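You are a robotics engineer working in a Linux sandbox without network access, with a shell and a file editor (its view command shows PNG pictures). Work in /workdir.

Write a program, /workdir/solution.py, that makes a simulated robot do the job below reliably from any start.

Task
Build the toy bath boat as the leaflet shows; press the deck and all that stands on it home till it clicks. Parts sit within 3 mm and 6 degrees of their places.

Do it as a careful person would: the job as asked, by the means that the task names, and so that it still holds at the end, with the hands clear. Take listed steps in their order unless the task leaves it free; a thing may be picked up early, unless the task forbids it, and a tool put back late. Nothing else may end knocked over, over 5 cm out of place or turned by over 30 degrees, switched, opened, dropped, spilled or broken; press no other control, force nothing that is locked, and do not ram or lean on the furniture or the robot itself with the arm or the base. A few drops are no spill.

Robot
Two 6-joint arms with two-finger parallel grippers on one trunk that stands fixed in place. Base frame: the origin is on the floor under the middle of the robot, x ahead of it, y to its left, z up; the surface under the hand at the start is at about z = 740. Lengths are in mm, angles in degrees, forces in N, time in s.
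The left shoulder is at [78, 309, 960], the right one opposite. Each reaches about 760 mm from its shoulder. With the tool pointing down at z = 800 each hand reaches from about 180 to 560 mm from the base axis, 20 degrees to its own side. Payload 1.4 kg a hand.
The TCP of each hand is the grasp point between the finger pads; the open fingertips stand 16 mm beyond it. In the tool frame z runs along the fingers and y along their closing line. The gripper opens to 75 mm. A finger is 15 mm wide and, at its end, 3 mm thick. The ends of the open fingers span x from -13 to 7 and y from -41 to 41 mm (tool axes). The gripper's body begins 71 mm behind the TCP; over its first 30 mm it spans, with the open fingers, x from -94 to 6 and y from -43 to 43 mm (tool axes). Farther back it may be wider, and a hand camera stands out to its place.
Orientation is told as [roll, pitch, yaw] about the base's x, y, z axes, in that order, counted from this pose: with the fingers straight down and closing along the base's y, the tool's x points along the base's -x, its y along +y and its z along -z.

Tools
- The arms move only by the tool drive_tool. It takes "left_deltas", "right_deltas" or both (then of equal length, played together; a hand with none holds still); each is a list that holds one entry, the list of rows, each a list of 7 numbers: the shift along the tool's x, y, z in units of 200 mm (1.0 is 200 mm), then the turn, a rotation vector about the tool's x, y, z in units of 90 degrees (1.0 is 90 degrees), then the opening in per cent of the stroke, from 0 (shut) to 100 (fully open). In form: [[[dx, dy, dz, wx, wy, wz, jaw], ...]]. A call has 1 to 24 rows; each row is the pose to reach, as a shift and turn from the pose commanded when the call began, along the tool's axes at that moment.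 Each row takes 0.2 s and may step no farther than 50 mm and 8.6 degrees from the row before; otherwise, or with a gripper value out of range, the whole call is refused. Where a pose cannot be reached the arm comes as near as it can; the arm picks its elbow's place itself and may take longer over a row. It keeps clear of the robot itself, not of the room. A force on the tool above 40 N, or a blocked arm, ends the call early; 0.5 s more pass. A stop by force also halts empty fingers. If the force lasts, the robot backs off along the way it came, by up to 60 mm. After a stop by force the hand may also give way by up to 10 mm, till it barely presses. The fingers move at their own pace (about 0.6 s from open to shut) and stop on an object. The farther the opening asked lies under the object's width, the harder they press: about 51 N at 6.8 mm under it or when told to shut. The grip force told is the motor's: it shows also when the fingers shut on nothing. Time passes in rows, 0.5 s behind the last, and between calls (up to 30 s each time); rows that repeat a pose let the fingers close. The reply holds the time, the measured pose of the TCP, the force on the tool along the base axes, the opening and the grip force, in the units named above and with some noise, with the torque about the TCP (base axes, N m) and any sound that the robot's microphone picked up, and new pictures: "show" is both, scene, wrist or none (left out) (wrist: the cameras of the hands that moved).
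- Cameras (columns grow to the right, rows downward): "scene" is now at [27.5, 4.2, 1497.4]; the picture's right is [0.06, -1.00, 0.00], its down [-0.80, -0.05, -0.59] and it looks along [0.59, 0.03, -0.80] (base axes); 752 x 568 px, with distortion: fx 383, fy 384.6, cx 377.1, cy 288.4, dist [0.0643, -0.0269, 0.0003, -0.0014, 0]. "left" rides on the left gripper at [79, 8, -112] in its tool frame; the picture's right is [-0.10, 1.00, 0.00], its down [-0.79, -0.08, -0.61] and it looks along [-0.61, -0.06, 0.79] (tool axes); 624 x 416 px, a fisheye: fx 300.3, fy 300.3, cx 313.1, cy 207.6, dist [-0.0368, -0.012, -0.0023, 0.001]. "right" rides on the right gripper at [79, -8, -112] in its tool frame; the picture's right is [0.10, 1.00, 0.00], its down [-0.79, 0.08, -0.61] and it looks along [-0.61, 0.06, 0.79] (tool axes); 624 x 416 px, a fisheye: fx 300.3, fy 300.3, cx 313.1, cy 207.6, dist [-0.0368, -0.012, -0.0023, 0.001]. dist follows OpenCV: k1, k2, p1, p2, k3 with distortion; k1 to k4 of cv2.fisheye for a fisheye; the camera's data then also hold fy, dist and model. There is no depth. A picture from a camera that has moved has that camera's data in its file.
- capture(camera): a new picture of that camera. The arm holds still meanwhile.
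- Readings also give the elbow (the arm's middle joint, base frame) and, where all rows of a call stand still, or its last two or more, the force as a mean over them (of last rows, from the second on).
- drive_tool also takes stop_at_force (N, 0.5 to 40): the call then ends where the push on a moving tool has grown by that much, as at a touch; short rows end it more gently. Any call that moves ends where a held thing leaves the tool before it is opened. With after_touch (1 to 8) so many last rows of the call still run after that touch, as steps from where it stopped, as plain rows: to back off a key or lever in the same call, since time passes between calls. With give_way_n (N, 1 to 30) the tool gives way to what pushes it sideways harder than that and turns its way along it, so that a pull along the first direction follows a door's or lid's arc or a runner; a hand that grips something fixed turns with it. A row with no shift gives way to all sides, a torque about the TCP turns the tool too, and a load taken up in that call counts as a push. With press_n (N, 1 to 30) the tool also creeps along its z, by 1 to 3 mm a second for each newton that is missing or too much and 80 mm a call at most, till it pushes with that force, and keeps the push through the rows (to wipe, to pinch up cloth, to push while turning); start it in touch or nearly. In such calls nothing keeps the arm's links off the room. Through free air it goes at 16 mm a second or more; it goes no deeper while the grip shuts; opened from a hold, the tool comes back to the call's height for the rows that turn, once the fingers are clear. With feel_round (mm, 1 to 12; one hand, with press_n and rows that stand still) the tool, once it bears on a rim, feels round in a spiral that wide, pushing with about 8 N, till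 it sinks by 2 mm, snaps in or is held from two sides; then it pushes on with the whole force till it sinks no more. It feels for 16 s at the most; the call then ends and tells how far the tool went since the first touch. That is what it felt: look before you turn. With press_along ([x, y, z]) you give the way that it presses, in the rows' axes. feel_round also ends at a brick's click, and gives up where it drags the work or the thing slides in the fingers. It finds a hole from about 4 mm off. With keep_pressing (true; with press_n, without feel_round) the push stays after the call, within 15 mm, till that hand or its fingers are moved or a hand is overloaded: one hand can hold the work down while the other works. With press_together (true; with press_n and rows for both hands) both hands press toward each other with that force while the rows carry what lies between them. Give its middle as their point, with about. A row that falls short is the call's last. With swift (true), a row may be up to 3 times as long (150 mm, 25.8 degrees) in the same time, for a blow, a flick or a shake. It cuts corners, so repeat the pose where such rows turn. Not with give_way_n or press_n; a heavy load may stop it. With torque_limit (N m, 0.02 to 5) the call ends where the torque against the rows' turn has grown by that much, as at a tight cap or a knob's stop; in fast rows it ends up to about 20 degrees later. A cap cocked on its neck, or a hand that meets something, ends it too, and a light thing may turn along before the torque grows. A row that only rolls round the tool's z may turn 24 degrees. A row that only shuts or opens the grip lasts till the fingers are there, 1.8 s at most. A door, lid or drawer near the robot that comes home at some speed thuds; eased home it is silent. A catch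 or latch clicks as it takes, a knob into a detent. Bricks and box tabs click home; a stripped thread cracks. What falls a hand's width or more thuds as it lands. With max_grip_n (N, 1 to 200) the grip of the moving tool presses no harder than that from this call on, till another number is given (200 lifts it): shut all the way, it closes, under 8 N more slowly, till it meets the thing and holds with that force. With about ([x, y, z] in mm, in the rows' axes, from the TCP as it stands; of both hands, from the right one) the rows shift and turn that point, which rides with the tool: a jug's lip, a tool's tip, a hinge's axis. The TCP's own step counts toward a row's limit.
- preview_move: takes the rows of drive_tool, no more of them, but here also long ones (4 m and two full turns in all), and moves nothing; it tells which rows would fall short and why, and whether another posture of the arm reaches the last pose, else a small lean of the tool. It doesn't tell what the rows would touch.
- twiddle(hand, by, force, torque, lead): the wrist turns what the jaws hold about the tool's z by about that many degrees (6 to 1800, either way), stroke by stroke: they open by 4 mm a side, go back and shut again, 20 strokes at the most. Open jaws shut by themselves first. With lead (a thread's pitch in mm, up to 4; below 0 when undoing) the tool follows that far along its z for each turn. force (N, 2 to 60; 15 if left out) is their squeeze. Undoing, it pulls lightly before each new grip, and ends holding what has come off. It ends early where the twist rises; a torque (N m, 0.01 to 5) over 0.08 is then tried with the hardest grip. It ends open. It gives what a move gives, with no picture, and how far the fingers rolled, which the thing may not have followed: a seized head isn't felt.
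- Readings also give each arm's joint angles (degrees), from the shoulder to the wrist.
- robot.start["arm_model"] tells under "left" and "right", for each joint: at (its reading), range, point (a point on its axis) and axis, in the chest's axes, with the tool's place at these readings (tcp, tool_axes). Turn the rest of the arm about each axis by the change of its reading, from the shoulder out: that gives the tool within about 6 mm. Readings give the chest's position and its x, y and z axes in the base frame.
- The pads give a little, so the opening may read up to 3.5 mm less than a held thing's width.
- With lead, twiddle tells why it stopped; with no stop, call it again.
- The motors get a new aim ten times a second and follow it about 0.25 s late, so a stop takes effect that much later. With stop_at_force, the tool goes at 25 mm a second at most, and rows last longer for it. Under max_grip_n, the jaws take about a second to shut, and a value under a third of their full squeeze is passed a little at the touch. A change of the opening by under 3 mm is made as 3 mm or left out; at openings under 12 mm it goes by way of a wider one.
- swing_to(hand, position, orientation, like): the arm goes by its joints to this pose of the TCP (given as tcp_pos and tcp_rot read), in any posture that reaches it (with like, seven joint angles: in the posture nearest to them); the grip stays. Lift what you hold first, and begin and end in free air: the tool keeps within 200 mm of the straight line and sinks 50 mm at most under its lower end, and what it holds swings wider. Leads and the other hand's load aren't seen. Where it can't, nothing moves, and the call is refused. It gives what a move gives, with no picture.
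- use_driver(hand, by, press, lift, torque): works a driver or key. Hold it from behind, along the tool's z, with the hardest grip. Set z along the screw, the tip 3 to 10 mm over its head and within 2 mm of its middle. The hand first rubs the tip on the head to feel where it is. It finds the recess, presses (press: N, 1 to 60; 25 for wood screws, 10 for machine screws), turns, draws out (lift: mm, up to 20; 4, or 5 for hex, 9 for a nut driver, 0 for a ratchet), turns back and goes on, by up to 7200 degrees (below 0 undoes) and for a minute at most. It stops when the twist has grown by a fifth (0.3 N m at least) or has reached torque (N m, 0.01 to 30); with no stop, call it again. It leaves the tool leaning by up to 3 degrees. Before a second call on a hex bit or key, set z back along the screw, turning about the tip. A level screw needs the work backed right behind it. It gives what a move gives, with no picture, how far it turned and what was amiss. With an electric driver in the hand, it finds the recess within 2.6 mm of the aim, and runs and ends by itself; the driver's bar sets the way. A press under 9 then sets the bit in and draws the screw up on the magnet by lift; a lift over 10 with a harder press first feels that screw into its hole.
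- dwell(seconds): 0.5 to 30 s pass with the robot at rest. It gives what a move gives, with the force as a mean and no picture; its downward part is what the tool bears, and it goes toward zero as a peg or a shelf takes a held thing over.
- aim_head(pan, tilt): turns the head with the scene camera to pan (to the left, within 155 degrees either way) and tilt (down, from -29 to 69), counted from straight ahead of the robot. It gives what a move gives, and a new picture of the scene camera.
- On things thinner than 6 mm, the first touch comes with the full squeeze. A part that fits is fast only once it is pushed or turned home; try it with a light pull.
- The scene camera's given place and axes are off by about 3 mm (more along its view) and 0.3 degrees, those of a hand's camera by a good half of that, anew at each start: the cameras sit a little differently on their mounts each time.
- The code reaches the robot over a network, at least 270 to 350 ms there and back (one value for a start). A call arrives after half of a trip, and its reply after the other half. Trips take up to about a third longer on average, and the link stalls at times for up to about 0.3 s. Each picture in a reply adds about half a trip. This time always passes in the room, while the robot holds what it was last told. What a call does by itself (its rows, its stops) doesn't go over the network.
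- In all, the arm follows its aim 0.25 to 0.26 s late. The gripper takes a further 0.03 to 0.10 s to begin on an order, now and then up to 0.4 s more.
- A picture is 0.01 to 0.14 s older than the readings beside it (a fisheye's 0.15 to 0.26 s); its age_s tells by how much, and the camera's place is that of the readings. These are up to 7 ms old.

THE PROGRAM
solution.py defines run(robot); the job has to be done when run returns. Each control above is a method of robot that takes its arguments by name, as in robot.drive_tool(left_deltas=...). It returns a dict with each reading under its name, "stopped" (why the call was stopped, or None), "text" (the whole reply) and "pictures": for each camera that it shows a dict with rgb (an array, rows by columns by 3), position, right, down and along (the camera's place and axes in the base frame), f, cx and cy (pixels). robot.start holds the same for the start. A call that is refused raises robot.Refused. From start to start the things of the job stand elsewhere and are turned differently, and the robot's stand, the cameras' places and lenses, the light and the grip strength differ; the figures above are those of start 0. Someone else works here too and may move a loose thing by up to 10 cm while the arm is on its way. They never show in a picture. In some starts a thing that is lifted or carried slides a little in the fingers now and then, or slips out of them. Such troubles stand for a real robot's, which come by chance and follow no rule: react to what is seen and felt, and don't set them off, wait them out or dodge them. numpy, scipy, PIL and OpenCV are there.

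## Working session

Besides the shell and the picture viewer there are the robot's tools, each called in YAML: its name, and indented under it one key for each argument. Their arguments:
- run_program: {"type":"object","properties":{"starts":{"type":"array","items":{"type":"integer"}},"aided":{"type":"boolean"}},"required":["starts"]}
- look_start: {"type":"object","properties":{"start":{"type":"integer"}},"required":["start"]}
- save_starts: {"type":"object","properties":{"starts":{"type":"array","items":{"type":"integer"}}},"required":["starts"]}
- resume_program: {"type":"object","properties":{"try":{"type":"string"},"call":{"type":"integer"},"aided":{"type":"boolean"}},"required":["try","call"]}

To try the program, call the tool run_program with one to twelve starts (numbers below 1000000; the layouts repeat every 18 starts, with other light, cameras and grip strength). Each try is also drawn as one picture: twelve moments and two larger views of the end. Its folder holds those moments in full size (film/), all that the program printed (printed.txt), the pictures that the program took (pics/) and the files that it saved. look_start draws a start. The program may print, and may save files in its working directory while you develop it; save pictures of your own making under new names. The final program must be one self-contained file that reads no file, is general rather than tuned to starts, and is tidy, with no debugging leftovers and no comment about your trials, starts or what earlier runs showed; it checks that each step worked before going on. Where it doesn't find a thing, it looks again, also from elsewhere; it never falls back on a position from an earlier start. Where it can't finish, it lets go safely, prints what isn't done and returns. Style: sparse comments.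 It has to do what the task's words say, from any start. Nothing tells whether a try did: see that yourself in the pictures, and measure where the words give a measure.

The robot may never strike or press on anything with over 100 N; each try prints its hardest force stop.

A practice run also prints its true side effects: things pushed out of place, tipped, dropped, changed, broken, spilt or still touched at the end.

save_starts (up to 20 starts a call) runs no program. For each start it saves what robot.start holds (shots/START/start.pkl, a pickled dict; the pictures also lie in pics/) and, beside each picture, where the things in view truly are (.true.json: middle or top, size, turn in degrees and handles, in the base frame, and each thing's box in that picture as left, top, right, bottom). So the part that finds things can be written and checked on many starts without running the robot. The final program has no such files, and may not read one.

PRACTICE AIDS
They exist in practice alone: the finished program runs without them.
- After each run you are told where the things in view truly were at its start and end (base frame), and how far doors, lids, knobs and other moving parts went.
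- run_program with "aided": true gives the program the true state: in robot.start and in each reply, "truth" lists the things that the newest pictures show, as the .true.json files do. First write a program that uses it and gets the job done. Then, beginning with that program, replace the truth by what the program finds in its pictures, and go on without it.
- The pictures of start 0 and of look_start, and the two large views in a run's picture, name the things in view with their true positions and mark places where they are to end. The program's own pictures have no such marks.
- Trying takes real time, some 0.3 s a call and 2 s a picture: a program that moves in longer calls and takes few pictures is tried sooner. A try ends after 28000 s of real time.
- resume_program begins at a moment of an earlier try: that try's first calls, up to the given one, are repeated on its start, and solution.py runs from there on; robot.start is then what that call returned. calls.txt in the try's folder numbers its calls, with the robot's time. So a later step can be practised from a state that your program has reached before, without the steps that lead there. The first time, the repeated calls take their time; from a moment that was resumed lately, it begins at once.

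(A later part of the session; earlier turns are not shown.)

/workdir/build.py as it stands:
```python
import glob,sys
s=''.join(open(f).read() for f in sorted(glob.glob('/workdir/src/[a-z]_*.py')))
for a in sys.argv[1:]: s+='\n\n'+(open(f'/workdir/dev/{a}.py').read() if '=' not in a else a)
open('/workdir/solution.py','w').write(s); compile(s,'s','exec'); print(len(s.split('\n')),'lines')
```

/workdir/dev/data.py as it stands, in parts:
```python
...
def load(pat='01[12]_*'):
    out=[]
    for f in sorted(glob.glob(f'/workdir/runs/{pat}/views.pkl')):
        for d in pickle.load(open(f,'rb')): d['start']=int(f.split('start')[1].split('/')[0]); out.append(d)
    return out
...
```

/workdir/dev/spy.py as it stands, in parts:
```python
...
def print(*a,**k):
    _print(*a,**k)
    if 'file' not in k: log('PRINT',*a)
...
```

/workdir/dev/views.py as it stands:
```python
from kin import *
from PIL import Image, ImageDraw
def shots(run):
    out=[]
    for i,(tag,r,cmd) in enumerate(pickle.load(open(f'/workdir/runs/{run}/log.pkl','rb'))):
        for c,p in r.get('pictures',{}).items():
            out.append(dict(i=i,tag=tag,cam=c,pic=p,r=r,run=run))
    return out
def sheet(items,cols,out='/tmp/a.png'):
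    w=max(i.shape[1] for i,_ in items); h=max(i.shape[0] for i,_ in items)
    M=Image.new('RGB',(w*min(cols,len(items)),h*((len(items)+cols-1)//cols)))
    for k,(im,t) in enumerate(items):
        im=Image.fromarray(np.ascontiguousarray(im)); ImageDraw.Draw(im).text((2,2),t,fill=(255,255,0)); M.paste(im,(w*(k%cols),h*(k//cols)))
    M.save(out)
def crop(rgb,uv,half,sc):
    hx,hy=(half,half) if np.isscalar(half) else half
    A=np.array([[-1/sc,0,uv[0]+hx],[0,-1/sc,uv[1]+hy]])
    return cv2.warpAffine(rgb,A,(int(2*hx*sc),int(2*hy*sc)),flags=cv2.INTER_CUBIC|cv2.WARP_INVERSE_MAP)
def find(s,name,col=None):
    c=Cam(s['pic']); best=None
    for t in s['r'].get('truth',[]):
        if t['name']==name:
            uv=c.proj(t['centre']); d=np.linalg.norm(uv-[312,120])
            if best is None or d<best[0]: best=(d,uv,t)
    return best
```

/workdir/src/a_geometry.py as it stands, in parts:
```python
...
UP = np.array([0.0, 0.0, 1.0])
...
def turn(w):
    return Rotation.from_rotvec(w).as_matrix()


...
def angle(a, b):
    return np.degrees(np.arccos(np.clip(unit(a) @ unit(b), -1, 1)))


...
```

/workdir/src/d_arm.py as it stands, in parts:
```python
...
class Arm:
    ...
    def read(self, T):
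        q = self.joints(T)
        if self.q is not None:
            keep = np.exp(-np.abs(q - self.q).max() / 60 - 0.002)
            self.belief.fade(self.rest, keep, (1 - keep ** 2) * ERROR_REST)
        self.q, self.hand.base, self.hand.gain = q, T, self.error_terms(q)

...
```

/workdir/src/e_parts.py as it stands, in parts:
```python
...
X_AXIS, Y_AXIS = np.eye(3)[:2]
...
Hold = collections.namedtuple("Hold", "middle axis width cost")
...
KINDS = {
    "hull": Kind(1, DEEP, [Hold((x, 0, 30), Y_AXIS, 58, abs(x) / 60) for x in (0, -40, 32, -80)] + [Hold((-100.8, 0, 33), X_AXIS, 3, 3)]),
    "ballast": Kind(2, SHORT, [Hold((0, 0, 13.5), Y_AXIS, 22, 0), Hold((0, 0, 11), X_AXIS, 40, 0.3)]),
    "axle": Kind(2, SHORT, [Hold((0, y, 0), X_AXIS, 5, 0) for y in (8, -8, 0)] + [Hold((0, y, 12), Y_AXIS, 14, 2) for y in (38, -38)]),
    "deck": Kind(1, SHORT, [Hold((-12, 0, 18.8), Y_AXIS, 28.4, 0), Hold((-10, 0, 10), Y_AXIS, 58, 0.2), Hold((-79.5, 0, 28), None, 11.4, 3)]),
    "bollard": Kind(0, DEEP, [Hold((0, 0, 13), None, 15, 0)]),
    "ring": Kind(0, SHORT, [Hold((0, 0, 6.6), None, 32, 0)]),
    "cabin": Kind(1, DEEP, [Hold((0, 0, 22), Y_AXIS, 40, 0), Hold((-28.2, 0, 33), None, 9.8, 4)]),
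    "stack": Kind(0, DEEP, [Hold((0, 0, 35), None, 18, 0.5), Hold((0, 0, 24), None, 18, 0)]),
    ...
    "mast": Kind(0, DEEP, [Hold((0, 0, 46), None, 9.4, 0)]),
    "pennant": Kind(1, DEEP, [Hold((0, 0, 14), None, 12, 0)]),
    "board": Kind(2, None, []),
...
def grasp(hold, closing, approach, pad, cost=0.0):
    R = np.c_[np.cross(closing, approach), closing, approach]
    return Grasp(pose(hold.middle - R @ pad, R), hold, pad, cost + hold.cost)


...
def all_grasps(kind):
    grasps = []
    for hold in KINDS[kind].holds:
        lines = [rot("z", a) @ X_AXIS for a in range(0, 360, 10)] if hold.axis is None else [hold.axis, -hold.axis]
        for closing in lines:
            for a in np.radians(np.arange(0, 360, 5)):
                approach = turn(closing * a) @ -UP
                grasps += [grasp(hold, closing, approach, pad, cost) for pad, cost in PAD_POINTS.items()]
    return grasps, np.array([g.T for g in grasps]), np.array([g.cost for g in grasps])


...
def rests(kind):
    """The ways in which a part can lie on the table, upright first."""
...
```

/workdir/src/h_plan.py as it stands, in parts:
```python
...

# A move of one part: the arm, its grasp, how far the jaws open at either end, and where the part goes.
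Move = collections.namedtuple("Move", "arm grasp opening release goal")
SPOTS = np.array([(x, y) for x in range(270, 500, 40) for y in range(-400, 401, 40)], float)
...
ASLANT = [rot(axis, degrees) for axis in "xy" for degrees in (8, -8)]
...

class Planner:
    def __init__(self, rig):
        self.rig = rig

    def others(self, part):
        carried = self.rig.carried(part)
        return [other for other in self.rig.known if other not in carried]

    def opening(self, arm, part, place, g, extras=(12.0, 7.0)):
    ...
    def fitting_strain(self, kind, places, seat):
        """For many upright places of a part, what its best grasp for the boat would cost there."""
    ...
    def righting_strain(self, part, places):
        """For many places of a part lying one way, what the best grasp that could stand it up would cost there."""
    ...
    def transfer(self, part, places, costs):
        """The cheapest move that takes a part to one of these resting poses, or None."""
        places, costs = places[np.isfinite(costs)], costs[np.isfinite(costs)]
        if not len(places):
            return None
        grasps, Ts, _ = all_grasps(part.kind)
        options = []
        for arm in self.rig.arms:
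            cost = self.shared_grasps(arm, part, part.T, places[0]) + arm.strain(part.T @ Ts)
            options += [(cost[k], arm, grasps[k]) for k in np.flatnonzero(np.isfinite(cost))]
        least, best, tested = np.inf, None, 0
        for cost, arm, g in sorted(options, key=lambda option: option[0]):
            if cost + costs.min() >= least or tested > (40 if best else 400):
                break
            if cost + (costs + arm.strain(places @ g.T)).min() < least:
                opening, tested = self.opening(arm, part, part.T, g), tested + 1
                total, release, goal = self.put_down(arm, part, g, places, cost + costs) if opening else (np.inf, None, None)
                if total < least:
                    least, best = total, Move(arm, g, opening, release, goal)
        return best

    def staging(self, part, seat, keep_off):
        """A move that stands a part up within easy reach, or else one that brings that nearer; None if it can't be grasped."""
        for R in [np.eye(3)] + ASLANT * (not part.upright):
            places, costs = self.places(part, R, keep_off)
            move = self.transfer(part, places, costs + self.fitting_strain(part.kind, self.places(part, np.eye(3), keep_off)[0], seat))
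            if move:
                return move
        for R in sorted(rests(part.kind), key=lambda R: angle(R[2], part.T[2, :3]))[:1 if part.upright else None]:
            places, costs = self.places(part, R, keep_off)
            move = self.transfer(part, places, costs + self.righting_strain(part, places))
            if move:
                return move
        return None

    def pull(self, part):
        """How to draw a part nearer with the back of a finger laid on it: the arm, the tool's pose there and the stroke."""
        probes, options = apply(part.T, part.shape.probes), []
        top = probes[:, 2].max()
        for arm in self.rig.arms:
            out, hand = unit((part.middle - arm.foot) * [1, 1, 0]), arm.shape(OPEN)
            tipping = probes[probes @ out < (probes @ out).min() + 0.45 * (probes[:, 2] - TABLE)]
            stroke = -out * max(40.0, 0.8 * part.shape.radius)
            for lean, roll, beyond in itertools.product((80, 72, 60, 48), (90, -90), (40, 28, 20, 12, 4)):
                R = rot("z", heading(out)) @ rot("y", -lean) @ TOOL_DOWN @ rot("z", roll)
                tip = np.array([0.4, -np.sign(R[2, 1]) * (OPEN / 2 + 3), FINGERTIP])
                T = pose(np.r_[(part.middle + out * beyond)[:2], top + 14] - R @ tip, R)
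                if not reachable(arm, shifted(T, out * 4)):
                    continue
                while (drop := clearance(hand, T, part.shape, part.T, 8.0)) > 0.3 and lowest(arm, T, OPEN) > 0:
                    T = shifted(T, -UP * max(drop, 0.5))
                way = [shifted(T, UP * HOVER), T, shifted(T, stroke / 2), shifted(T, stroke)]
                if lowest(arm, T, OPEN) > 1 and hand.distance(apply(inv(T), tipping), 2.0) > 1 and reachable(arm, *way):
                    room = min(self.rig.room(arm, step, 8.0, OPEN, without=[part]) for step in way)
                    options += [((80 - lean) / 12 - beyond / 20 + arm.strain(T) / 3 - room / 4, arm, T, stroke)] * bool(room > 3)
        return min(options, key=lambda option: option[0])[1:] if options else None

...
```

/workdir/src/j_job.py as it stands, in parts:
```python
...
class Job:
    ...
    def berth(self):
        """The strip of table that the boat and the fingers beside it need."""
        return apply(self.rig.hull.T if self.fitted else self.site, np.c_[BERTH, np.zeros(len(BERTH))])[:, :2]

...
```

```bash
cd /workdir; cat src/j_*; cat dev/spy.py dev/fake.py dev/ov.py
```

```text
# ---------------------------------------------------------------- the job

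SITES = [(345, 0), (345, 60), (345, -60), (345, 130), (345, -130), (330, 200), (330, -200)]
BERTH = np.array([(x, y) for x in range(-115, 116, 10) for y in range(-45, 46, 15)], float)
# How freely a fitted part lies in its place.
PLAY = collections.defaultdict(lambda: spread(0.25, 0.25, 0.3, 0.3, 0.3, 0.5), {
    "ballast": spread(0.7, 0.7, 0.3, 0.3, 0.3, 2), "axle": spread(0.8, 1.5, 0.3, 0.3, 8, 1.5), "ring": spread(0.6, 0.6, 0.3, 0.5, 0.5, 1),
    "mast": spread(0.25, 0.25, 0.3, 0.5, 0.5, 0.5), "pennant": spread(0.25, 0.25, 0.3, 0.5, 0.5, 4)})
OFFSETS = ((0, 0), (0, 0), (1.2, 0), (-1.2, 0), (0, 1.2), (0, -1.2))
GIVE = 0.15


class Job:
    def __init__(self, robot):
        self.rig = Rig(robot)
        self.planner = Planner(self.rig)
        self.scout = Scout(self.rig, self.planner)
        self.fitted, self.site, self.shaken = {}, None, False

    def seat(self, name):
        return self.fitted[STEPS[name].on].T @ pose(STEPS[name].place)

    def berth(self):
        """The strip of table that the boat and the fingers beside it need."""
        return apply(self.rig.hull.T if self.fitted else self.site, np.c_[BERTH, np.zeros(len(BERTH))])[:, :2]

    def prepare(self):
        """Finds the parts and, from how each hand's camera sees them, the errors of the arms."""
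        rig = self.rig
        for arm in rig.arms:
            rig.calibrate_mount(arm)
        rig.note(rig.robot.aim_head(pan=0, tilt=56))
        self.scout.overview()
        for arm in rig.arms:
            rig.look(arm)
            rig.travel(arm, pose((330, 250 * arm.side, 930), TOOL_DOWN))
            rig.look(arm)

    def sight(self, arm, part):
        self.rig.look(arm)
        if part.support is not None and part.support < SEEN:
            raise Setback(f"the {part.kind} is not where it was")

    def pick(self, part, move):
        rig, arm, g = self.rig, move.arm, move.grasp
        grazing = g.pad in CORNERS

        def tool(height):
            return shifted(part.T @ g.T, UP * height)

        arm.jaw = max(move.opening, 50)
        rig.travel(arm, tool(HOVER))
        part.frame.loosen(on_table(1.0, 1.5))
        self.sight(arm, part)
        arm.jaw = move.opening
        rig.glide(arm, tool(18))
        rig.settle(arm, tool(18), 1.5, tries=2)
        self.sight(arm, part)
        rig.glide(arm, tool(4 if grazing else 1.5), 6)
        rig.settle(arm, tool(3 if grazing else 0), 0.8, height=0.8)
        if grazing:
            rig.lower(arm, tool(-1.5))
        before = part.T
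        rig.set_jaws(arm, 0.0, GENTLE if grazing else FIRM)
        if not -5 < arm.width - g.hold.width < 2:
            rig.set_jaws(arm, move.opening)
            raise Setback(f"the jaws missed the {part.kind}")
        inside, round_hold = inv(g.T), g.hold.axis is None
        A, play = lever(inside[:3, 3] - g.pad), spread(2, 0.3, 2, 0.7, 2.5, 0.7)
        play[3:, 3:] += np.outer(inside[:3, 2], inside[:3, 2]) * np.radians(8 * round_hold) ** 2
        part.frame.reset(inside, A @ play @ A.T, arm.hand)
        part.state, part.grasp, part.origin, arm.load = "held", g, apply(before, part.shape.middle), part
        rig.belief.tie(part.frame, before, spread(2.5, 2.5, 0.3, 0.6, 0.6, 3 if round_hold else 6))
        rig.match(rig.view(arm))
        rig.lift(arm)

    def put(self, part, move):
        rig, arm = self.rig, move.arm

        def tool(height):
            return shifted(move.goal, UP * height) @ inv(part.frame.T)

        rig.travel(arm, tool(25))
        rig.look(arm)
        rig.glide(arm, tool(4), 6)
        rig.settle(arm, tool(2.5), 1.5, part.shape.radius, tries=4)
        rig.lower(arm, tool(-2))
        rig.set_jaws(arm, move.release)
        arm.load = None
        part.lay(resting(part.shape, part.shape.toppled(part.T[:3, :3]), part.middle), 1.5, 3)
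        rig.lift(arm)
        rig.look(arm)

    def carry(self, part, move):
        self.pick(part, move)
        self.put(part, move)

    def drag(self, part, arm, T, stroke):
        rig, touch = self.rig, inv(part.T) @ T
        arm.jaw = OPEN
        rig.travel(arm, shifted(T, UP * HOVER))
        self.sight(arm, part)
        rig.glide(arm, shifted(part.T @ touch, UP * 8), 6)
        rig.settle(arm, shifted(part.T @ touch, UP * 5), 1.5, 60, tries=4)
        rig.lower(arm, shifted(part.T @ touch, -UP * 3))
        start = arm.hand.T
        rig.drive(arm, [arm.pushing(rig.aim_for(arm, step), -UP * 2.0) for step in [start] + between(start, shifted(start, stroke), 4, 5)])
        rig.lift(arm)
        part.state = "lost"
        self.scout.overview()
        if part.state == "lost":
            raise Setback(f"the {part.kind} is out of sight")

    def stage(self, part, seat):
        """Brings a part a step nearer to standing upright within easy reach."""
        planner, berth = self.planner, self.berth()
        move = planner.staging(part, seat, berth)
        if move:
            return self.carry(part, move)
        pull = min(np.linalg.norm((part.middle - arm.foot)[:2]) for arm in self.rig.arms) > 480 and planner.pull(part)
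        if pull:
            return self.drag(part, *pull)
        neighbours = [other for other in planner.others(part) if other.state == "loose" and other not in (self.rig.board, *self.fitted.values())]
        for other in sorted(neighbours, key=lambda other: clearance(part.shape, part.T, other.shape, other.T, 150))[:3]:
            self.scout.inspect(other)
            move = planner.staging(other, seat, np.r_[berth, part.middle[:2] + BERTH])
            if move:
                return self.carry(other, move)
        raise Setback(f"there is no way to take the {part.kind}")

    def moor(self):
        """Sets the hull down where both arms can work on it, bow toward the robot."""
        rig, hull = self.rig, self.scout.find("hull")[0]

        def in_the_way(part, margin):
            return np.linalg.norm(self.berth()[:, None] - apply(part.T, part.shape.probes[::5])[:, :2], axis=2).min() < margin

        for site in SITES:
            self.site = pose((*site, TABLE), rot("z", 180))
            if rig.board.state == "lost" or not in_the_way(rig.board, 45):
                break
        for part in self.planner.others(hull):
            for _ in range(3):
                if part is not rig.board and part.state == "loose" and in_the_way(part, 20):
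                    self.scout.inspect(part)
                    self.stage(part, self.site @ pose((0, 0, 60)))
        for _ in range(8):
            self.scout.inspect(hull)
            if hull.upright and np.linalg.norm(apply(hull.T - self.site, hull.shape.extremes), axis=1).max() < 15:
                self.fitted["hull"] = hull
                return
            move = self.planner.transfer(hull, self.site[None], np.zeros(1))
            if move:
                self.carry(hull, move)
            else:
                self.stage(hull, self.site)
        raise Setback("the hull does not get to its place")

    def push_home(self, arm, step, height):
        """Presses harder and harder; tells whether the part went home."""
        rig, clicks = self.rig, self.rig.clicks
        rig.lower(arm, shifted(arm.hand.T, -UP * (height() + 1.5)))
        for force in (6, 12, 18, 24, 30, 35, 39) if step.clicks else (4, 8):
            if rig.clicks > clicks or force > 12 and height() + GIVE * abs(arm.force[2]) > max(4.0, step.entry - 2.5):
                break
            rig.press(arm, force)
        down = height() + GIVE * abs(arm.force[2]) < 2.5
        rig.press(arm, 1.0)
        return rig.clicks > clicks if step.clicks else down

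    def fit(self, name, part, move):
        rig, arm, step = self.rig, move.arm, STEPS[name]
        alike = inv(self.seat(name)) @ move.goal

        def tool(height, x=0.0, y=0.0):
            return self.seat(name) @ pose((x, y, height)) @ alike @ inv(part.frame.T)

        def height():
            return (inv(self.seat(name)) @ part.T)[2, 3]

        # The deck hides the hull from the hand that carries it, except from the side.
        asides = (55, -55) if name == "deck" else (0,)
        rig.travel(arm, tool(step.entry + 24, 0, asides[0]))
        for x, y in OFFSETS:
            rig.hull.frame.loosen(on_table(1.0, 0.7))
            for aside in asides:
                rig.glide(arm, tool(step.entry + 24, 0, aside))
                self.sight(arm, rig.hull)
            rig.glide(arm, tool(step.entry + 20))
            rig.glide(arm, tool(step.entry + 5), 6)
            rig.settle(arm, tool(step.entry + 4), 1.0, tries=3)
            self.sight(arm, part)
            rig.settle(arm, tool(step.entry + 2.5, x, y), 0.5, max(25, part.shape.radius / 2), 1.0, 10)
            if self.push_home(arm, step, height):
                break
            rig.glide(arm, shifted(arm.hand.T, UP * (step.entry + 24 - height())), 6)
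        else:
            raise Setback(f"the {name} does not go home")
        rig.set_jaws(arm, move.release)
        arm.load = None
        part.frame.reset(pose(step.place) @ alike, PLAY[part.kind], self.fitted[step.on].frame)
        part.state, self.fitted[name] = "fitted", part
        rig.hull.frame.loosen(on_table(1.5, 1.0))
        rig.lift(arm)
        rig.look(arm)

    def add(self, name):
        """Takes a step of the leaflet."""
        parts = self.scout.find(STEPS[name].kind)
        if self.rig.hull.state == "lost":
            self.scout.find("hull")
        part = min(parts, key=lambda part: np.linalg.norm(part.middle - self.rig.hull.middle))
        for _ in range(8):
            self.scout.inspect(part)
            move = part.upright and self.planner.fitting(part, self.seat(name))
            if move:
                self.pick(part, move)
                return self.fit(name, part, move)
            self.stage(part, self.seat(name))
        raise Setback(f"the {name} does not come to stand within reach")

    def free_hands(self):
        """Sets down what a hand still holds and takes both hands off the work."""
        rig = self.rig
        for arm in rig.arms:
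            part = arm.load
            if part and arm.width < part.grasp.hold.width - 4.5:
                part.lay(part.T, 10, 10)
                arm.load, part.state, part.fallen = None, "lost", True
            if not arm.parked:
                rig.lift(arm, 25)
            if arm.load:
                R = part.shape.toppled(part.T[:3, :3])
                _, release, goal = self.planner.put_down(arm, part, part.grasp, *self.planner.places(part, R, self.berth()))
                if not release:
                    release, goal = part.grasp.hold.width + 7, resting(part.shape, R, part.origin)
                self.put(part, Move(arm, part.grasp, release, release, goal))
            rig.park(arm)

    def attempt(self, action, *arguments):
        for _ in range(6):
            try:
                if self.shaken:
                    self.free_hands()
                self.shaken = False
                action(*arguments)
                return True
            except (Setback, self.rig.robot.Refused) as trouble:
                print(f"Setback: {trouble}")
                self.shaken = True
        return False


def run(robot):
    job = Job(robot)
    if job.attempt(job.prepare) and job.attempt(job.moor):
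        for name in STEPS:
            if not job.attempt(job.add, name):
                break
    job.attempt(job.free_hands)
    missing = [name for name in STEPS if name not in job.fitted]
    print("Not fitted: " + ", ".join(missing) if missing else "The boat is built.")
# development harness
import pickle,os,time
np.set_printoptions(precision=1,suppress=True,linewidth=190)
NAMES={'red boat hull':'hull','beige boat deck':'deck','white cabin':'cabin','blue wheelhouse':'wheelhouse','red roof':'roof','black bollard':'bollard','yellow smokestack':'stack','white mast':'mast','blue pennant':'pennant','orange life ring':'ring','green beacon':'beacon','steel ballast block':'ballast','green paddle axle':'axle'}
LOG=None
def log(*a):
    global LOG
    if LOG is None: LOG=open('log.txt','w')
    print(*a,file=LOG,flush=True)
_print=print
def print(*a,**k):
    _print(*a,**k)
    if 'file' not in k: log('PRINT',*a)
class Spy:
    def __init__(s,robot): s.r=robot; s.start=robot.start; s.Refused=robot.Refused; s.n=0; s.truth=[]; s.pic=None; s.t=0; s.npic=0
    def __getattr__(s,k):
        def f(**kw):
            r=getattr(s.r,k)(**kw); s.n+=1; s.t=r.get('time_s',s.t)
            if r.get('pictures'): s.pic=list(r['pictures'].values())[0]; s.truth=r.get('truth',[]); s.npic=s.n
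            ex=[l for l in r.get('text','').split('\n') if l and not l.startswith(('time_s','left_','right_','chest','head','left joints','right joints')) and k=='drive_tool']
            if ex or r.get('stopped'): log(f'   !! call {s.n}',r.get('stopped'),ex)
            return r
        return f
def spy_overlay(view,rgb,outlines,sc=2):
    im=cv2.resize(rgb,None,fx=sc,fy=sc,interpolation=cv2.INTER_CUBIC)
    for o in outlines:
        for p,w,er,tr in zip((view.project(o.place())+.5)*sc-.5,o.weight,o.errors(),o.trust):
            cv2.circle(im,tuple(np.round(p*16).astype(int)),13,(0,255,0) if w>0.3*tr and abs(er)<0.8 else (255,255,0) if w>0.3*tr else (255,0,255),-1,cv2.LINE_AA,4)
    return im[::-1,::-1] if view.lens.fisheye else im
def spy_wrap(cls,name,after=None,before=None):
    f=getattr(cls,name)
    def g(self,*a,**k):
        if before: before(self,*a,**k)
        r=f(self,*a,**k)
        if after: after(self,r,*a,**k)
        return r
    setattr(cls,name,g)
def spy_true(s,p):
    t=[t for t in s.truth if NAMES.get(t['name'])==p.kind]
    if not t: return ''
    t=min(t,key=lambda t:np.linalg.norm(t['centre']-p.middle)); return f" true-est {t['centre']-p.middle} tilt {t['tilt']} yaw {t['yaw']}/{heading(p.T[:3,0]):.0f}"
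def spy_match(rig,r,view,parts=None):
    s=rig.robot
    if parts and parts[0].state=='held': return
    os.makedirs('ov',exist_ok=True); known=rig.known
    cv2.imwrite(f'ov/{s.npic:04d}.jpg',spy_overlay(view,s.pic['rgb'],[Outline(view,p,known).match(2) for p in known if p.support is not None])[:,:,::-1],[1,85])
    if parts: log(f'  found {s.npic}',parts[0].kind,parts[0].middle,f'up {parts[0].T[2,:3]} support',parts[0].support and round(parts[0].support,2),spy_true(s,parts[0])); return
    txt=''
    for p in known:
        if p.state=='held': txt=f' held {gap(p.frame.T,inv(p.grasp.T))*[1,1,1,57,57,57]} sd{np.sqrt(np.diag(p.frame.cov()))*[1,1,1,57,57,57]}'+spy_true(s,p)
    log(f'  look {s.npic} {"hand" if view.lens.fisheye else "scene"}',' '.join(f'{p.kind[:4]}{"*" if p.state=="held" else ""}={p.support:.1f}' for p in known if p.support is not None and (p.support<.5 or p.state=='held' or p.kind=='hull')),txt)
spy_wrap(Rig,'match',spy_match)
spy_wrap(Rig,'settle',lambda rig,r,*a,**k:log(f'  settle {rig.robot.n} miss {r:.1f}'))
SPY={}
def spy_state(arm):
    p=arm.load; name=SPY.get('name')
    return f"F{arm.force} lead{gap(arm.aim,arm.hand.base)[:3]} "+(f"at{gap(inv(SPY['job'].seat(name))@p.T@inv(SPY['alike']),np.eye(4))*[1,1,1,57,57,57]}" if name and p else '')
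spy_wrap(Rig,'lower',lambda rig,r,arm,T:log(f'  lower {rig.robot.n} left {arm.hand.T[2,3]-T[2,3]:.1f}',spy_state(arm)))
spy_wrap(Rig,'press',lambda rig,r,arm,f:log(f'  press {rig.robot.n} {f}',spy_state(arm)))
def spy_pick(job,part,move):
    SPY['name']=None; T=part.T@move.grasp.T
    log(f'PICK {part.kind} call {job.rig.robot.n} t={job.rig.robot.t} {move.arm.name} at{part.middle} z-axis{T[:3,2]} q{move.arm.joints(T).round()} hold{move.grasp.hold.middle} pad{move.grasp.pad} open {move.opening} -> {move.goal[:3,3]} up{move.goal[2,:3]} q{move.arm.joints(move.goal@move.grasp.T).round()}')
spy_wrap(Job,'pick',lambda job,r,part,move:log(f'  width {move.arm.width}'),spy_pick)
def spy_drag(job,part,arm,T,stroke): log(f'DRAG {part.kind} call {job.rig.robot.n} {arm.name} at{part.middle} tool{T[:3,3]} z-axis{T[:3,2]} q{arm.joints(T).round()} stroke{stroke}')
spy_wrap(Job,'drag',None,spy_drag)
def spy_fit(job,name,part,move): SPY.update(job=job,name=name,alike=inv(job.seat(name))@move.goal); log('FIT',name)
def spy_fitted(job,r,name,part,move): SPY['name']=None; log(f"DONE {name} support {part.support}",spy_true(job.rig.robot,part),'hull',spy_true(job.rig.robot,job.rig.hull))
spy_wrap(Job,'fit',spy_fitted,spy_fit)
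spy_wrap(Scout,'inspect',None,lambda sc,part:log(f'INSPECT {part.kind} call {sc.rig.robot.n} {part.middle}'))
def truth_pose(t):
    n=NAMES[t['name']]; shape=SHAPES[n]
    R=rot('z',t['yaw']) if t['tilt']==0 else rot('z',t['yaw']+180)@rot('y',-90) if n!='pennant' else rot('z',t['yaw'])@rot('x',90)@rot('z',8.6)
    T=resting(shape,R,np.array(t['centre']))
    if n=='mast': T[2,3]+=10
    return T
_run=run
def run(robot):
    t=time.process_time(); _run(Spy(robot)); log('cpu',time.process_time()-t)
import sys; sys.path.insert(0,'/workdir'); import pickle,json,time
import solution
from solution import *
solution.LOG=open('/dev/null','w')
class R: pass
def world(s):
    r=R(); r.start=pickle.load(open(f'/workdir/shots/{s}/start.pkl','rb')); r.Refused=KeyError
    job=Job(Spy(r)); T={}
    for c in ('scene','left','right'):
        tr=json.load(open(f'/workdir/shots/{s}/pics/000_{c}.true.json'))['things']
        for t in tr: T[(t['name'],tuple(t['centre']))]=t
    for t in T.values():
        if t['name'] in NAMES: next(p for p in job.rig.parts if p.kind==NAMES[t['name']] and p.state=='lost').lay(truth_pose(t),1.5,2)
        if t['name']=='white mast': M=rot('z',t['yaw']); job.rig.board.lay(pose(np.r_[t['centre'][:2],740]+M@[40.5,0,0],M),1,1)
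    return job
if __name__=='__main__':
  for s in map(int,sys.argv[1:]):
    job=world(s); rig=job.rig; out=[]; lost=[p.kind for p in rig.parts if p.state=='lost']
    def pick(part,move):
        T=part.T@move.grasp.T; U=move.goal@move.grasp.T; job._t=f"{part.kind[:4]}:{move.arm.name[0]}{angle(T[:3,2],-UP):.0f}>{angle(U[:3,2],-UP):.0f}"+(f"p{list(PAD_POINTS).index(move.grasp.pad)}" if move.grasp.pad not in (DEEP,SHORT) else '')+(f"h{KINDS[part.kind].holds.index(move.grasp.hold)}" if move.grasp.hold.cost>1 else '')
    def put(part,move): out.append(job._t); part.lay(resting(part.shape,part.shape.toppled(move.goal[:3,:3]),apply(move.goal,part.shape.middle)),1,1)
    def drag(part,arm,T,stroke): out.append(f'DRAG-{part.kind}:{arm.name[0]}{angle(T[:3,2],-UP):.0f}'); part.lay(shifted(part.T,stroke*.6),1,1)
    def fit(name,part,move): part.frame.reset(inv(job.fitted[STEPS[name].on].T)@move.goal,PLAY[0],job.fitted[STEPS[name].on].frame); part.state='fitted'; job.fitted[name]=part; out.append('+'+move.arm.name[0])
    def inspect(part):
        if not list(itertools.islice(job.planner.lookouts(part.middle,part.shape.radius,[part,rig.board]),1)): out.append('NOLOOK-'+part.kind)
    def find(kind):
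        r=[p for p in rig.known if p.kind==kind and p.state=='loose']
        if not r: raise Setback('unknown')
        return r
    job.pick,job.put,job.drag,job.fit,job.scout.inspect,job.scout.find=pick,put,drag,fit,inspect,find
    t=time.time()
    for name in ['hull']+list(STEPS):
        try: job.moor() if name=='hull' else job.add(name)
        except Setback as e:
            out.append(f'SETBACK({name} {e})')
            if name in('hull','deck','cabin','wheelhouse','roof','mast'): break
    solution._print(s,lost,' '.join(out),f'{time.time()-t:.0f}s',flush=True)
import sys,cv2,numpy as np,glob
from views import sheet
run=glob.glob('/workdir/runs/'+sys.argv[1]+'*')[0]; box=eval(sys.argv[2]); it=[]
for n in sys.argv[3:]:
    im=cv2.imread(f'{run}/ov/{int(n):04d}.jpg')[:,:,::-1]
    it.append((im[box[1]:box[3],box[0]:box[2]] if box else im,n))
sheet(it,max(1,min(len(it),1900//it[0][0].shape[1])))
```

```bash
cd /workdir; python - <<'E'
import json
for s in range(18):
    T={}
    for c in ('scene','left','right'):
        for t in json.load(open(f'shots/{s}/pics/000_{c}.true.json'))['things']: T[(t['name'],tuple(t['centre']))]=t
    print(s,[(t['centre'],t['yaw'],t['tilt'],t['size']) for t in T.values() if 'pennant' in t['name']])
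E
python build.py spy; cd dev; time python fake.py 4 10
```

```text
0 [([725.0, -271.0, 744.0], -158.0, 90, [40.0, 13.0, 21.0])]
1 [([367.0, -397.0, 744.0], 69.0, 90, [40.0, 13.0, 21.0])]
2 [([631.0, -41.0, 744.0], -145.0, 90, [40.0, 13.0, 21.0])]
3 [([470.0, -245.0, 744.0], -74.0, 90, [40.0, 13.0, 21.0])]
4 [([675.0, -179.0, 744.0], 25.0, 90, [40.0, 13.0, 21.0])]
5 [([528.0, -434.0, 744.0], -10.0, 90, [40.0, 13.0, 21.0])]
6 [([499.0, -334.0, 744.0], 160.0, 90, [40.0, 13.0, 21.0])]
7 [([526.0, -370.0, 744.0], 173.0, 90, [40.0, 13.0, 21.0])]
8 [([288.0, -213.0, 744.0], 6.0, 90, [40.0, 13.0, 21.0])]
9 [([418.0, -303.0, 744.0], 58.0, 90, [40.0, 13.0, 21.0])]
10 [([555.0, -298.0, 744.0], -7.0, 90, [40.0, 13.0, 21.0])]
11 [([509.0, -227.0, 744.0], 30.0, 90, [40.0, 13.0, 21.0])]
12 [([476.0, -157.0, 744.0], 117.0, 90, [40.0, 13.0, 21.0])]
13 [([616.0, -80.0, 744.0], -51.0, 90, [40.0, 13.0, 21.0])]
14 [([625.0, 31.0, 744.0], 134.0, 90, [40.0, 13.0, 21.0])]
15 [([332.0, -236.0, 744.0], -65.0, 90, [40.0, 13.0, 21.0])]
16 [([440.0, -296.0, 744.0], 56.0, 90, [40.0, 13.0, 21.0])]
17 [([607.0, 272.0, 744.0], 91.0, 90, [40.0, 13.0, 21.0])]
1957 lines
4 [] ball:r5>5 cabi:r0>0 hull:l15>15 +r +l deck:l50>50 +l +l boll:l40>40 +l +l +l +r stac:r45>45 +r stac:r38>58p6 +r whee:l55>55p2 whee:r55>35p2 +l +r +r mast:r25>25 +r DRAG-pennant:r60 SETBACK(pennant there is no way to take the pennant) 10s
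10 [] deck:l35>35 hull:r0>0 +l axle:l30>30 +l +l +l boll:l25>25 +l +l +l cabi:r10>10 +r stac:r31>60p3 +r stac:r45>45 +r whee:r55>35p2 +r +r +r +r DRAG-pennant:r72 SETBACK(pennant there is no way to take the pennant) 6s
real	0m16.886s
user	0m23.883s
sys	0m0.212s
```

```bash
cd /workdir; python - <<'E'
import re
p='src/e_parts.py'; s=open(p).read()
s=s.replace('''Hold((-10, 0, 10), Y_AXIS, 58, 0.2), Hold((-79.5, 0, 28), None, 11.4, 3)]),''','''Hold((-10, 0, 10), Y_AXIS, 58, 0.2), Hold((-17.1, 0, 18.4), X_AXIS, 66.4, 0.8),
                            Hold((-79.5, 0, 28), None, 11.4, 4)]),''')
s=s.replace('''Hold((-28.2, 0, 33), None, 9.8, 4)]),''','''Hold((24.2, 0, 33.5), X_AXIS, 15.8, 2), Hold((-4.1, 0, 33.5), None, 9.8, 4)]),''')
s=s.replace('''[Hold((0, 0, 14), None, 12, 0)]),''','''[Hold((0, 0, 14), None, 12, 0), Hold((0, 0, 10.5), UP, 21, 0)]),''')
s=s.replace('''approach = turn(closing * a) @ -UP''','''approach = turn(closing * a) @ (X_AXIS if closing[2] else -UP)''')
open(p,'w').write(s)
p='src/h_plan.py'; s=open(p).read()
s=s.replace('''# A move of one part: the arm, its grasp, how far the jaws open at either end, and where the part goes.
Move = collections.namedtuple("Move", "arm grasp opening release goal")''','''# A move of one part: the arm, its grasp, how far the jaws open at either end, where the part goes and what that costs.
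Move = collections.namedtuple("Move", "arm grasp opening release goal cost", defaults=[0.0])
DETOUR = 2.5''')
s=s.replace('''Move(arm, g, opening, release, goal)
        return best''','''Move(arm, g, opening, release, goal, total)
        return best''')
old=s[s.index('    def staging(self'):s.index('    def pull(self')]
new='''    def standing(self, part, seat, keep_off):
        """The cheapest move that stands a part up within easy reach, or None."""
        strain = self.fitting_strain(part.kind, self.places(part, np.eye(3), keep_off)[0], seat)
        for R in [np.eye(3)] + ASLANT * (not part.upright):
            places, costs = self.places(part, R, keep_off)
            move = self.transfer(part, places, costs + strain + 3 * (R[2, 2] < 1))
            if move:
                return move
        return None

    def shifting(self, part, keep_off):
        """The cheapest move that lays a part where it can well be stood up, or None."""
        for R in sorted(rests(part.kind), key=lambda R: angle(R[2], part.T[2, :3]))[:1 if part.upright else None]:
            places, costs = self.places(part, R, keep_off)
            move = self.transfer(part, places, costs + self.righting_strain(part, places))
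            if move:
                return move
        return None

    def staging(self, part, seat, keep_off):
        move = self.standing(part, seat, keep_off)
        if move and (part.upright or part.origin is not None):
            return move
        return cheaper(move, self.shifting(part, keep_off))

'''
s=s.replace(old,new)
s=s.replace('''class Planner:''','''def cheaper(direct, roundabout):
    return roundabout if not direct or roundabout and roundabout.cost + DETOUR < direct.cost else direct


class Planner:''')
open(p,'w').write(s)
p='src/j_job.py'; s=open(p).read()
s=s.replace('''            move = self.planner.transfer(hull, self.site[None], np.zeros(1))
            if move:''','''            move = self.planner.transfer(hull, self.site[None], np.zeros(1))
            if move and hull.origin is None:
                move = cheaper(move, self.planner.staging(hull, self.site, self.berth()[:0]))
            if move:''')
open(p,'w').write(s)
p='dev/fake.py'; s=open(p).read()
s=s.replace('''if move.grasp.hold.cost>1 else '')''','''if move.grasp.hold.cost>1 else '')+f'({move.cost:.1f})'; part.origin=part.middle''')
s=s.replace("KINDS[part.kind].holds.index(move.grasp.hold)","[h is move.grasp.hold for h in KINDS[part.kind].holds].index(True)")
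open(p,'w').write(s)
E
python build.py spy; cd dev; (OMP_NUM_THREADS=1 python fake.py 0 1 2 3 4 5 6 7 8 > /tmp/f1 2>&1 &  OMP_NUM_THREADS=1 python fake.py 9 10 11 12 13 14 15 16 17 > /tmp/f2 2>&1; wait); cat /tmp/f1 /tmp/f2
```

```text
1976 lines
0 [] deck:l0>0(2.2) hull:l60>60p5h4(12.8) ball:l35>35(1.9) +l +l +l +l +l +l +l cabi:r40>40(1.6) +l stac:r45>45(2.2) +r stac:r15>17(2.8) stac:r45>45(2.1) +r whee:r0>0(1.9) whee:r25>57(4.5) +r +r +r mast:r25>25(1.0) +r penn:r53>33p5(13.1) +r 9s
1 [] hull:r5>5(0.0) ball:l55>55(2.8) +l axle:l40>40(1.9) +l deck:r60>60h3(8.8) +l boll:l25>25(1.0) +l +l +l ring:r45>45p2(3.4) +r cabi:r55>55(2.9) +l stac:l25>26p2(3.8) stac:r50>40(2.8) +l stac:r5>9(2.8) stac:r32>58p3(7.6) +r whee:r55>35p2(2.7) +r +r +r mast:r30>30(1.0) +r penn:r1>1(11.2) penn:r53>33p5(10.8) +r 8s
2 [] cabi:l0>0(0.8) stac:r45>45(2.9) hull:l0>0(0.0) +l +l +l +l +l ring:l30>30p2(2.3) +l +l +l stac:r0>8(2.6) stac:r30>60(3.5) +l +l whee:l55>55p2(6.5) whee:l25>57(4.5) +l roof:l30>30p2(2.2) +l +l mast:l30>30(1.1) +r penn:l53>33p5(11.5) +r 5s
3 [] cabi:r0>0(0.6) hull:l0>0(0.0) ball:l15>15(0.8) +l +l +l +l +l ring:l50>50p2(3.6) +l +l +r stac:r0>8(2.4) stac:r40>60p6(9.6) +r DRAG-stack:l80 DRAG-stack:l80 DRAG-stack:l80 stac:l53>55p5(13.7) stac:r50>40(2.6) +l whee:l55>35p2(3.1) +l roof:l30>30p2(2.1) +l +r mast:r35>35(1.5) +r penn:r53>33p5(10.8) +r 12s
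4 [] ball:r5>5(0.6) cabi:r0>0(1.3) hull:l15>15(0.8) +r +l deck:l50>50(4.8) +l +l boll:l40>40(1.5) +l +l +l +r stac:r45>45(3.2) +r stac:r10>3(2.7) stac:r45>45(2.1) +r whee:l55>55p2(6.9) whee:r55>35p2(3.3) +l +r +r mast:r25>25(0.9) +r penn:r44>44p2(13.7) penn:r53>33p5(10.8) +r 4s
5 [] deck:r0>0(2.2) hull:l55>55(5.4) hull:r0>0(0.0) ball:r15>15(0.9) +r +l +r +l boll:l25>25(0.9) +l +l +l +r stac:r22>20p2(4.1) stac:r30>60(2.2) +r stac:r30>60(2.5) +r whee:r10>10(1.9) whee:r35>55p3(2.4) +r +r +r mast:r40>40(1.6) +r penn:r9>9p3(12.3) penn:r53>33p5(10.8) +r 5s
6 [] boll:l0>0(0.5) ring:l0>0(0.8) roof:r0>0(1.4) hull:l15>15(0.1) ball:l15>15(0.9) +l axle:l20>20(0.7) +l deck:r35>35(3.9) +r +l +l +l ring:r50>50p2(3.7) +l +r stac:r30>60(2.9) +r stac:r30>31p2(4.9) stac:r40>58p6(12.3) +r DRAG-wheelhouse:r72 DRAG-wheelhouse:r72 whee:r40>40(3.7) whee:r25>57(4.9) +r +r +r mast:r25>25(1.1) +r penn:r36>53p6(10.9) +r 8s
7 [] ball:l0>0(0.3) ring:l0>0(1.0) whee:l55>35p2(3.5) hull:r5>5h4(3.7) +l +l deck:r30>30(3.2) +l +l +l +l ring:l30>30p2(2.7) +l cabi:r0>0(0.2) +r stac:r30>60(2.2) +r stac:r30>60p2(4.8) +r +l +r +r +r penn:r36>53p6(11.1) +r 3s
8 [] cabi:l0>0(0.8) hull:r35>35(0.8) +l axle:l40>40(2.8) +l deck:l55>55p2(6.7) +r +l +l +l +l +l stac:r45>45(2.5) +r stac:r45>45(2.1) +r whee:r30>52(4.2) +r +r beac:l45>45p2(3.0) +l mast:r45>45(1.8) +r penn:r36>53p6(11.0) +r 4s
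9 [] deck:l15>15(3.5) cabi:r10>10(0.8) stac:r30>60(2.9) stac:l0>8(3.4) whee:l0>0(3.2) hull:r40>40h4(3.9) +l +l +l +l +l +l +l +r stac:l3>3(2.2) stac:l25>57p3(5.4) +l +r whee:l35>55p3(2.5) +l +r beac:r50>50p2(3.5) +r +r penn:r1>1(11.3) penn:r53>33p5(10.8) +r 19s
10 [] deck:l35>35(2.7) hull:r0>0(0.0) +l axle:l30>30(1.6) +l +l +l boll:l25>25(1.0) +l +l +l cabi:r10>10(1.0) +r stac:r31>60p3(4.8) +r stac:r45>45(2.7) +r whee:r55>35p2(2.5) +r +r +r +r penn:r14>14p2(12.4) penn:r53>33p5(10.8) +r 4s
11 [] ball:l0>0(0.5) cabi:r0>0(1.0) hull:r20>20(0.2) +l axle:l50>50p2(5.3) +l +l +l +l +l +l +r stac:r0>8(2.9) stac:r45>45(2.1) +r stac:l45>45(2.4) +r whee:l55>35p2(2.5) +l +r +r mast:r30>30(1.2) +r penn:r4>4(11.3) penn:r53>33p5(10.8) +r 8s
12 [] hull:l5>5(0.6) hull:l5>5(0.2) +l axle:l55>55p5(9.5) +l deck:l20>20p2(3.2) +l +l +l ring:l25>25p2(2.3) +l ring:l30>30p2(2.8) +l cabi:l45>45p2h1(5.2) +l stac:l0>8(2.4) stac:l32>60p3(3.7) +l stac:l15>17(3.3) stac:l30>60(2.2) +l whee:r10>10(2.2) whee:r35>55p3(2.4) +r roof:l10>10(1.3) +l +l mast:l50>50(2.1) +l penn:r1>1(11.2) penn:r53>33p5(10.9) +r 6s
13 [] deck:r10>10(3.2) boll:l0>0(0.3) ring:l0>0(1.3) hull:r0>0(0.0) +l +l +r +l +l +l +l +r stac:l30>31p2(4.0) stac:r50>40(2.8) +l stac:r45>45(2.4) +r whee:r0>0(1.7) whee:r35>55p3(2.4) +r roof:r25>25p2(2.2) +r beac:r25>25p3(1.7) +r +r penn:l54>54p5(18.5) penn:r1>1(11.3) penn:r1>1(11.3) penn:l36>53p6(11.0) +r 5s
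14 [] beac:r0>0(1.2) hull:l0>0(0.0) ball:l40>40(1.7) +l axle:l30>30(1.6) +l +l boll:l30>30(1.0) +l +l +l +l +r stac:r0>8(2.3) stac:l50>40(2.2) +l stac:r53>40p5(8.7) +l whee:r55>35p2(2.6) +r +r +r +r penn:l36>36p2(13.6) penn:l53>33p5(10.8) +l 3s
15 [] stac:l30>60(3.2) beac:r0>0(0.7) hull:l0>0(0.0) ball:l50>50(3.0) +l axle:l45>45(3.3) +l deck:r45>45p2(5.5) +r +l +l +l +l +r +l stac:r20>12p2(6.4) stac:r45>45(2.1) +r DRAG-wheelhouse:l72 whee:r50>50(5.3) whee:l55>35p2(2.4) +l mast:r25>25(1.0) DRAG-roof:r80 roof:r55>55p2h2(8.4) +l +r +r penn:r1>1(11.2) penn:r53>33p5(10.8) +r 5s
16 [] deck:l10>10(3.0) cabi:r0>0(1.1) stac:r0>8(3.4) hull:r0>0(0.0) ball:l15>15(1.4) +l +l +l +l +l +l +l +r stac:r30>60(2.4) +r stac:r30>60(2.5) +r DRAG-wheelhouse:r72 DRAG-wheelhouse:r72 whee:r20>20p5(8.8) whee:r0>0(1.6) whee:r25>57p4(6.6) +r roof:r30>30p2(2.5) +r +r +r penn:r1>1(11.3) penn:r53>33p5(10.8) +r 7s
17 [] stac:r15>17(3.1) whee:l35>55p3(3.4) hull:l0>0(1.1) hull:l0>0(0.0) ball:l10>10(0.8) +l +l +l boll:l30>30(1.0) +l +l ring:l30>30p2(2.5) +l +l cabi:r5>5(0.6) +r stac:r45>45(2.4) +r stac:r45>45(2.1) +r +r +l beac:r50>50p2(3.2) +r mast:l35>35(1.2) +l penn:l32>32p5(20.0) penn:l36>53p6(10.8) +l 4s
```

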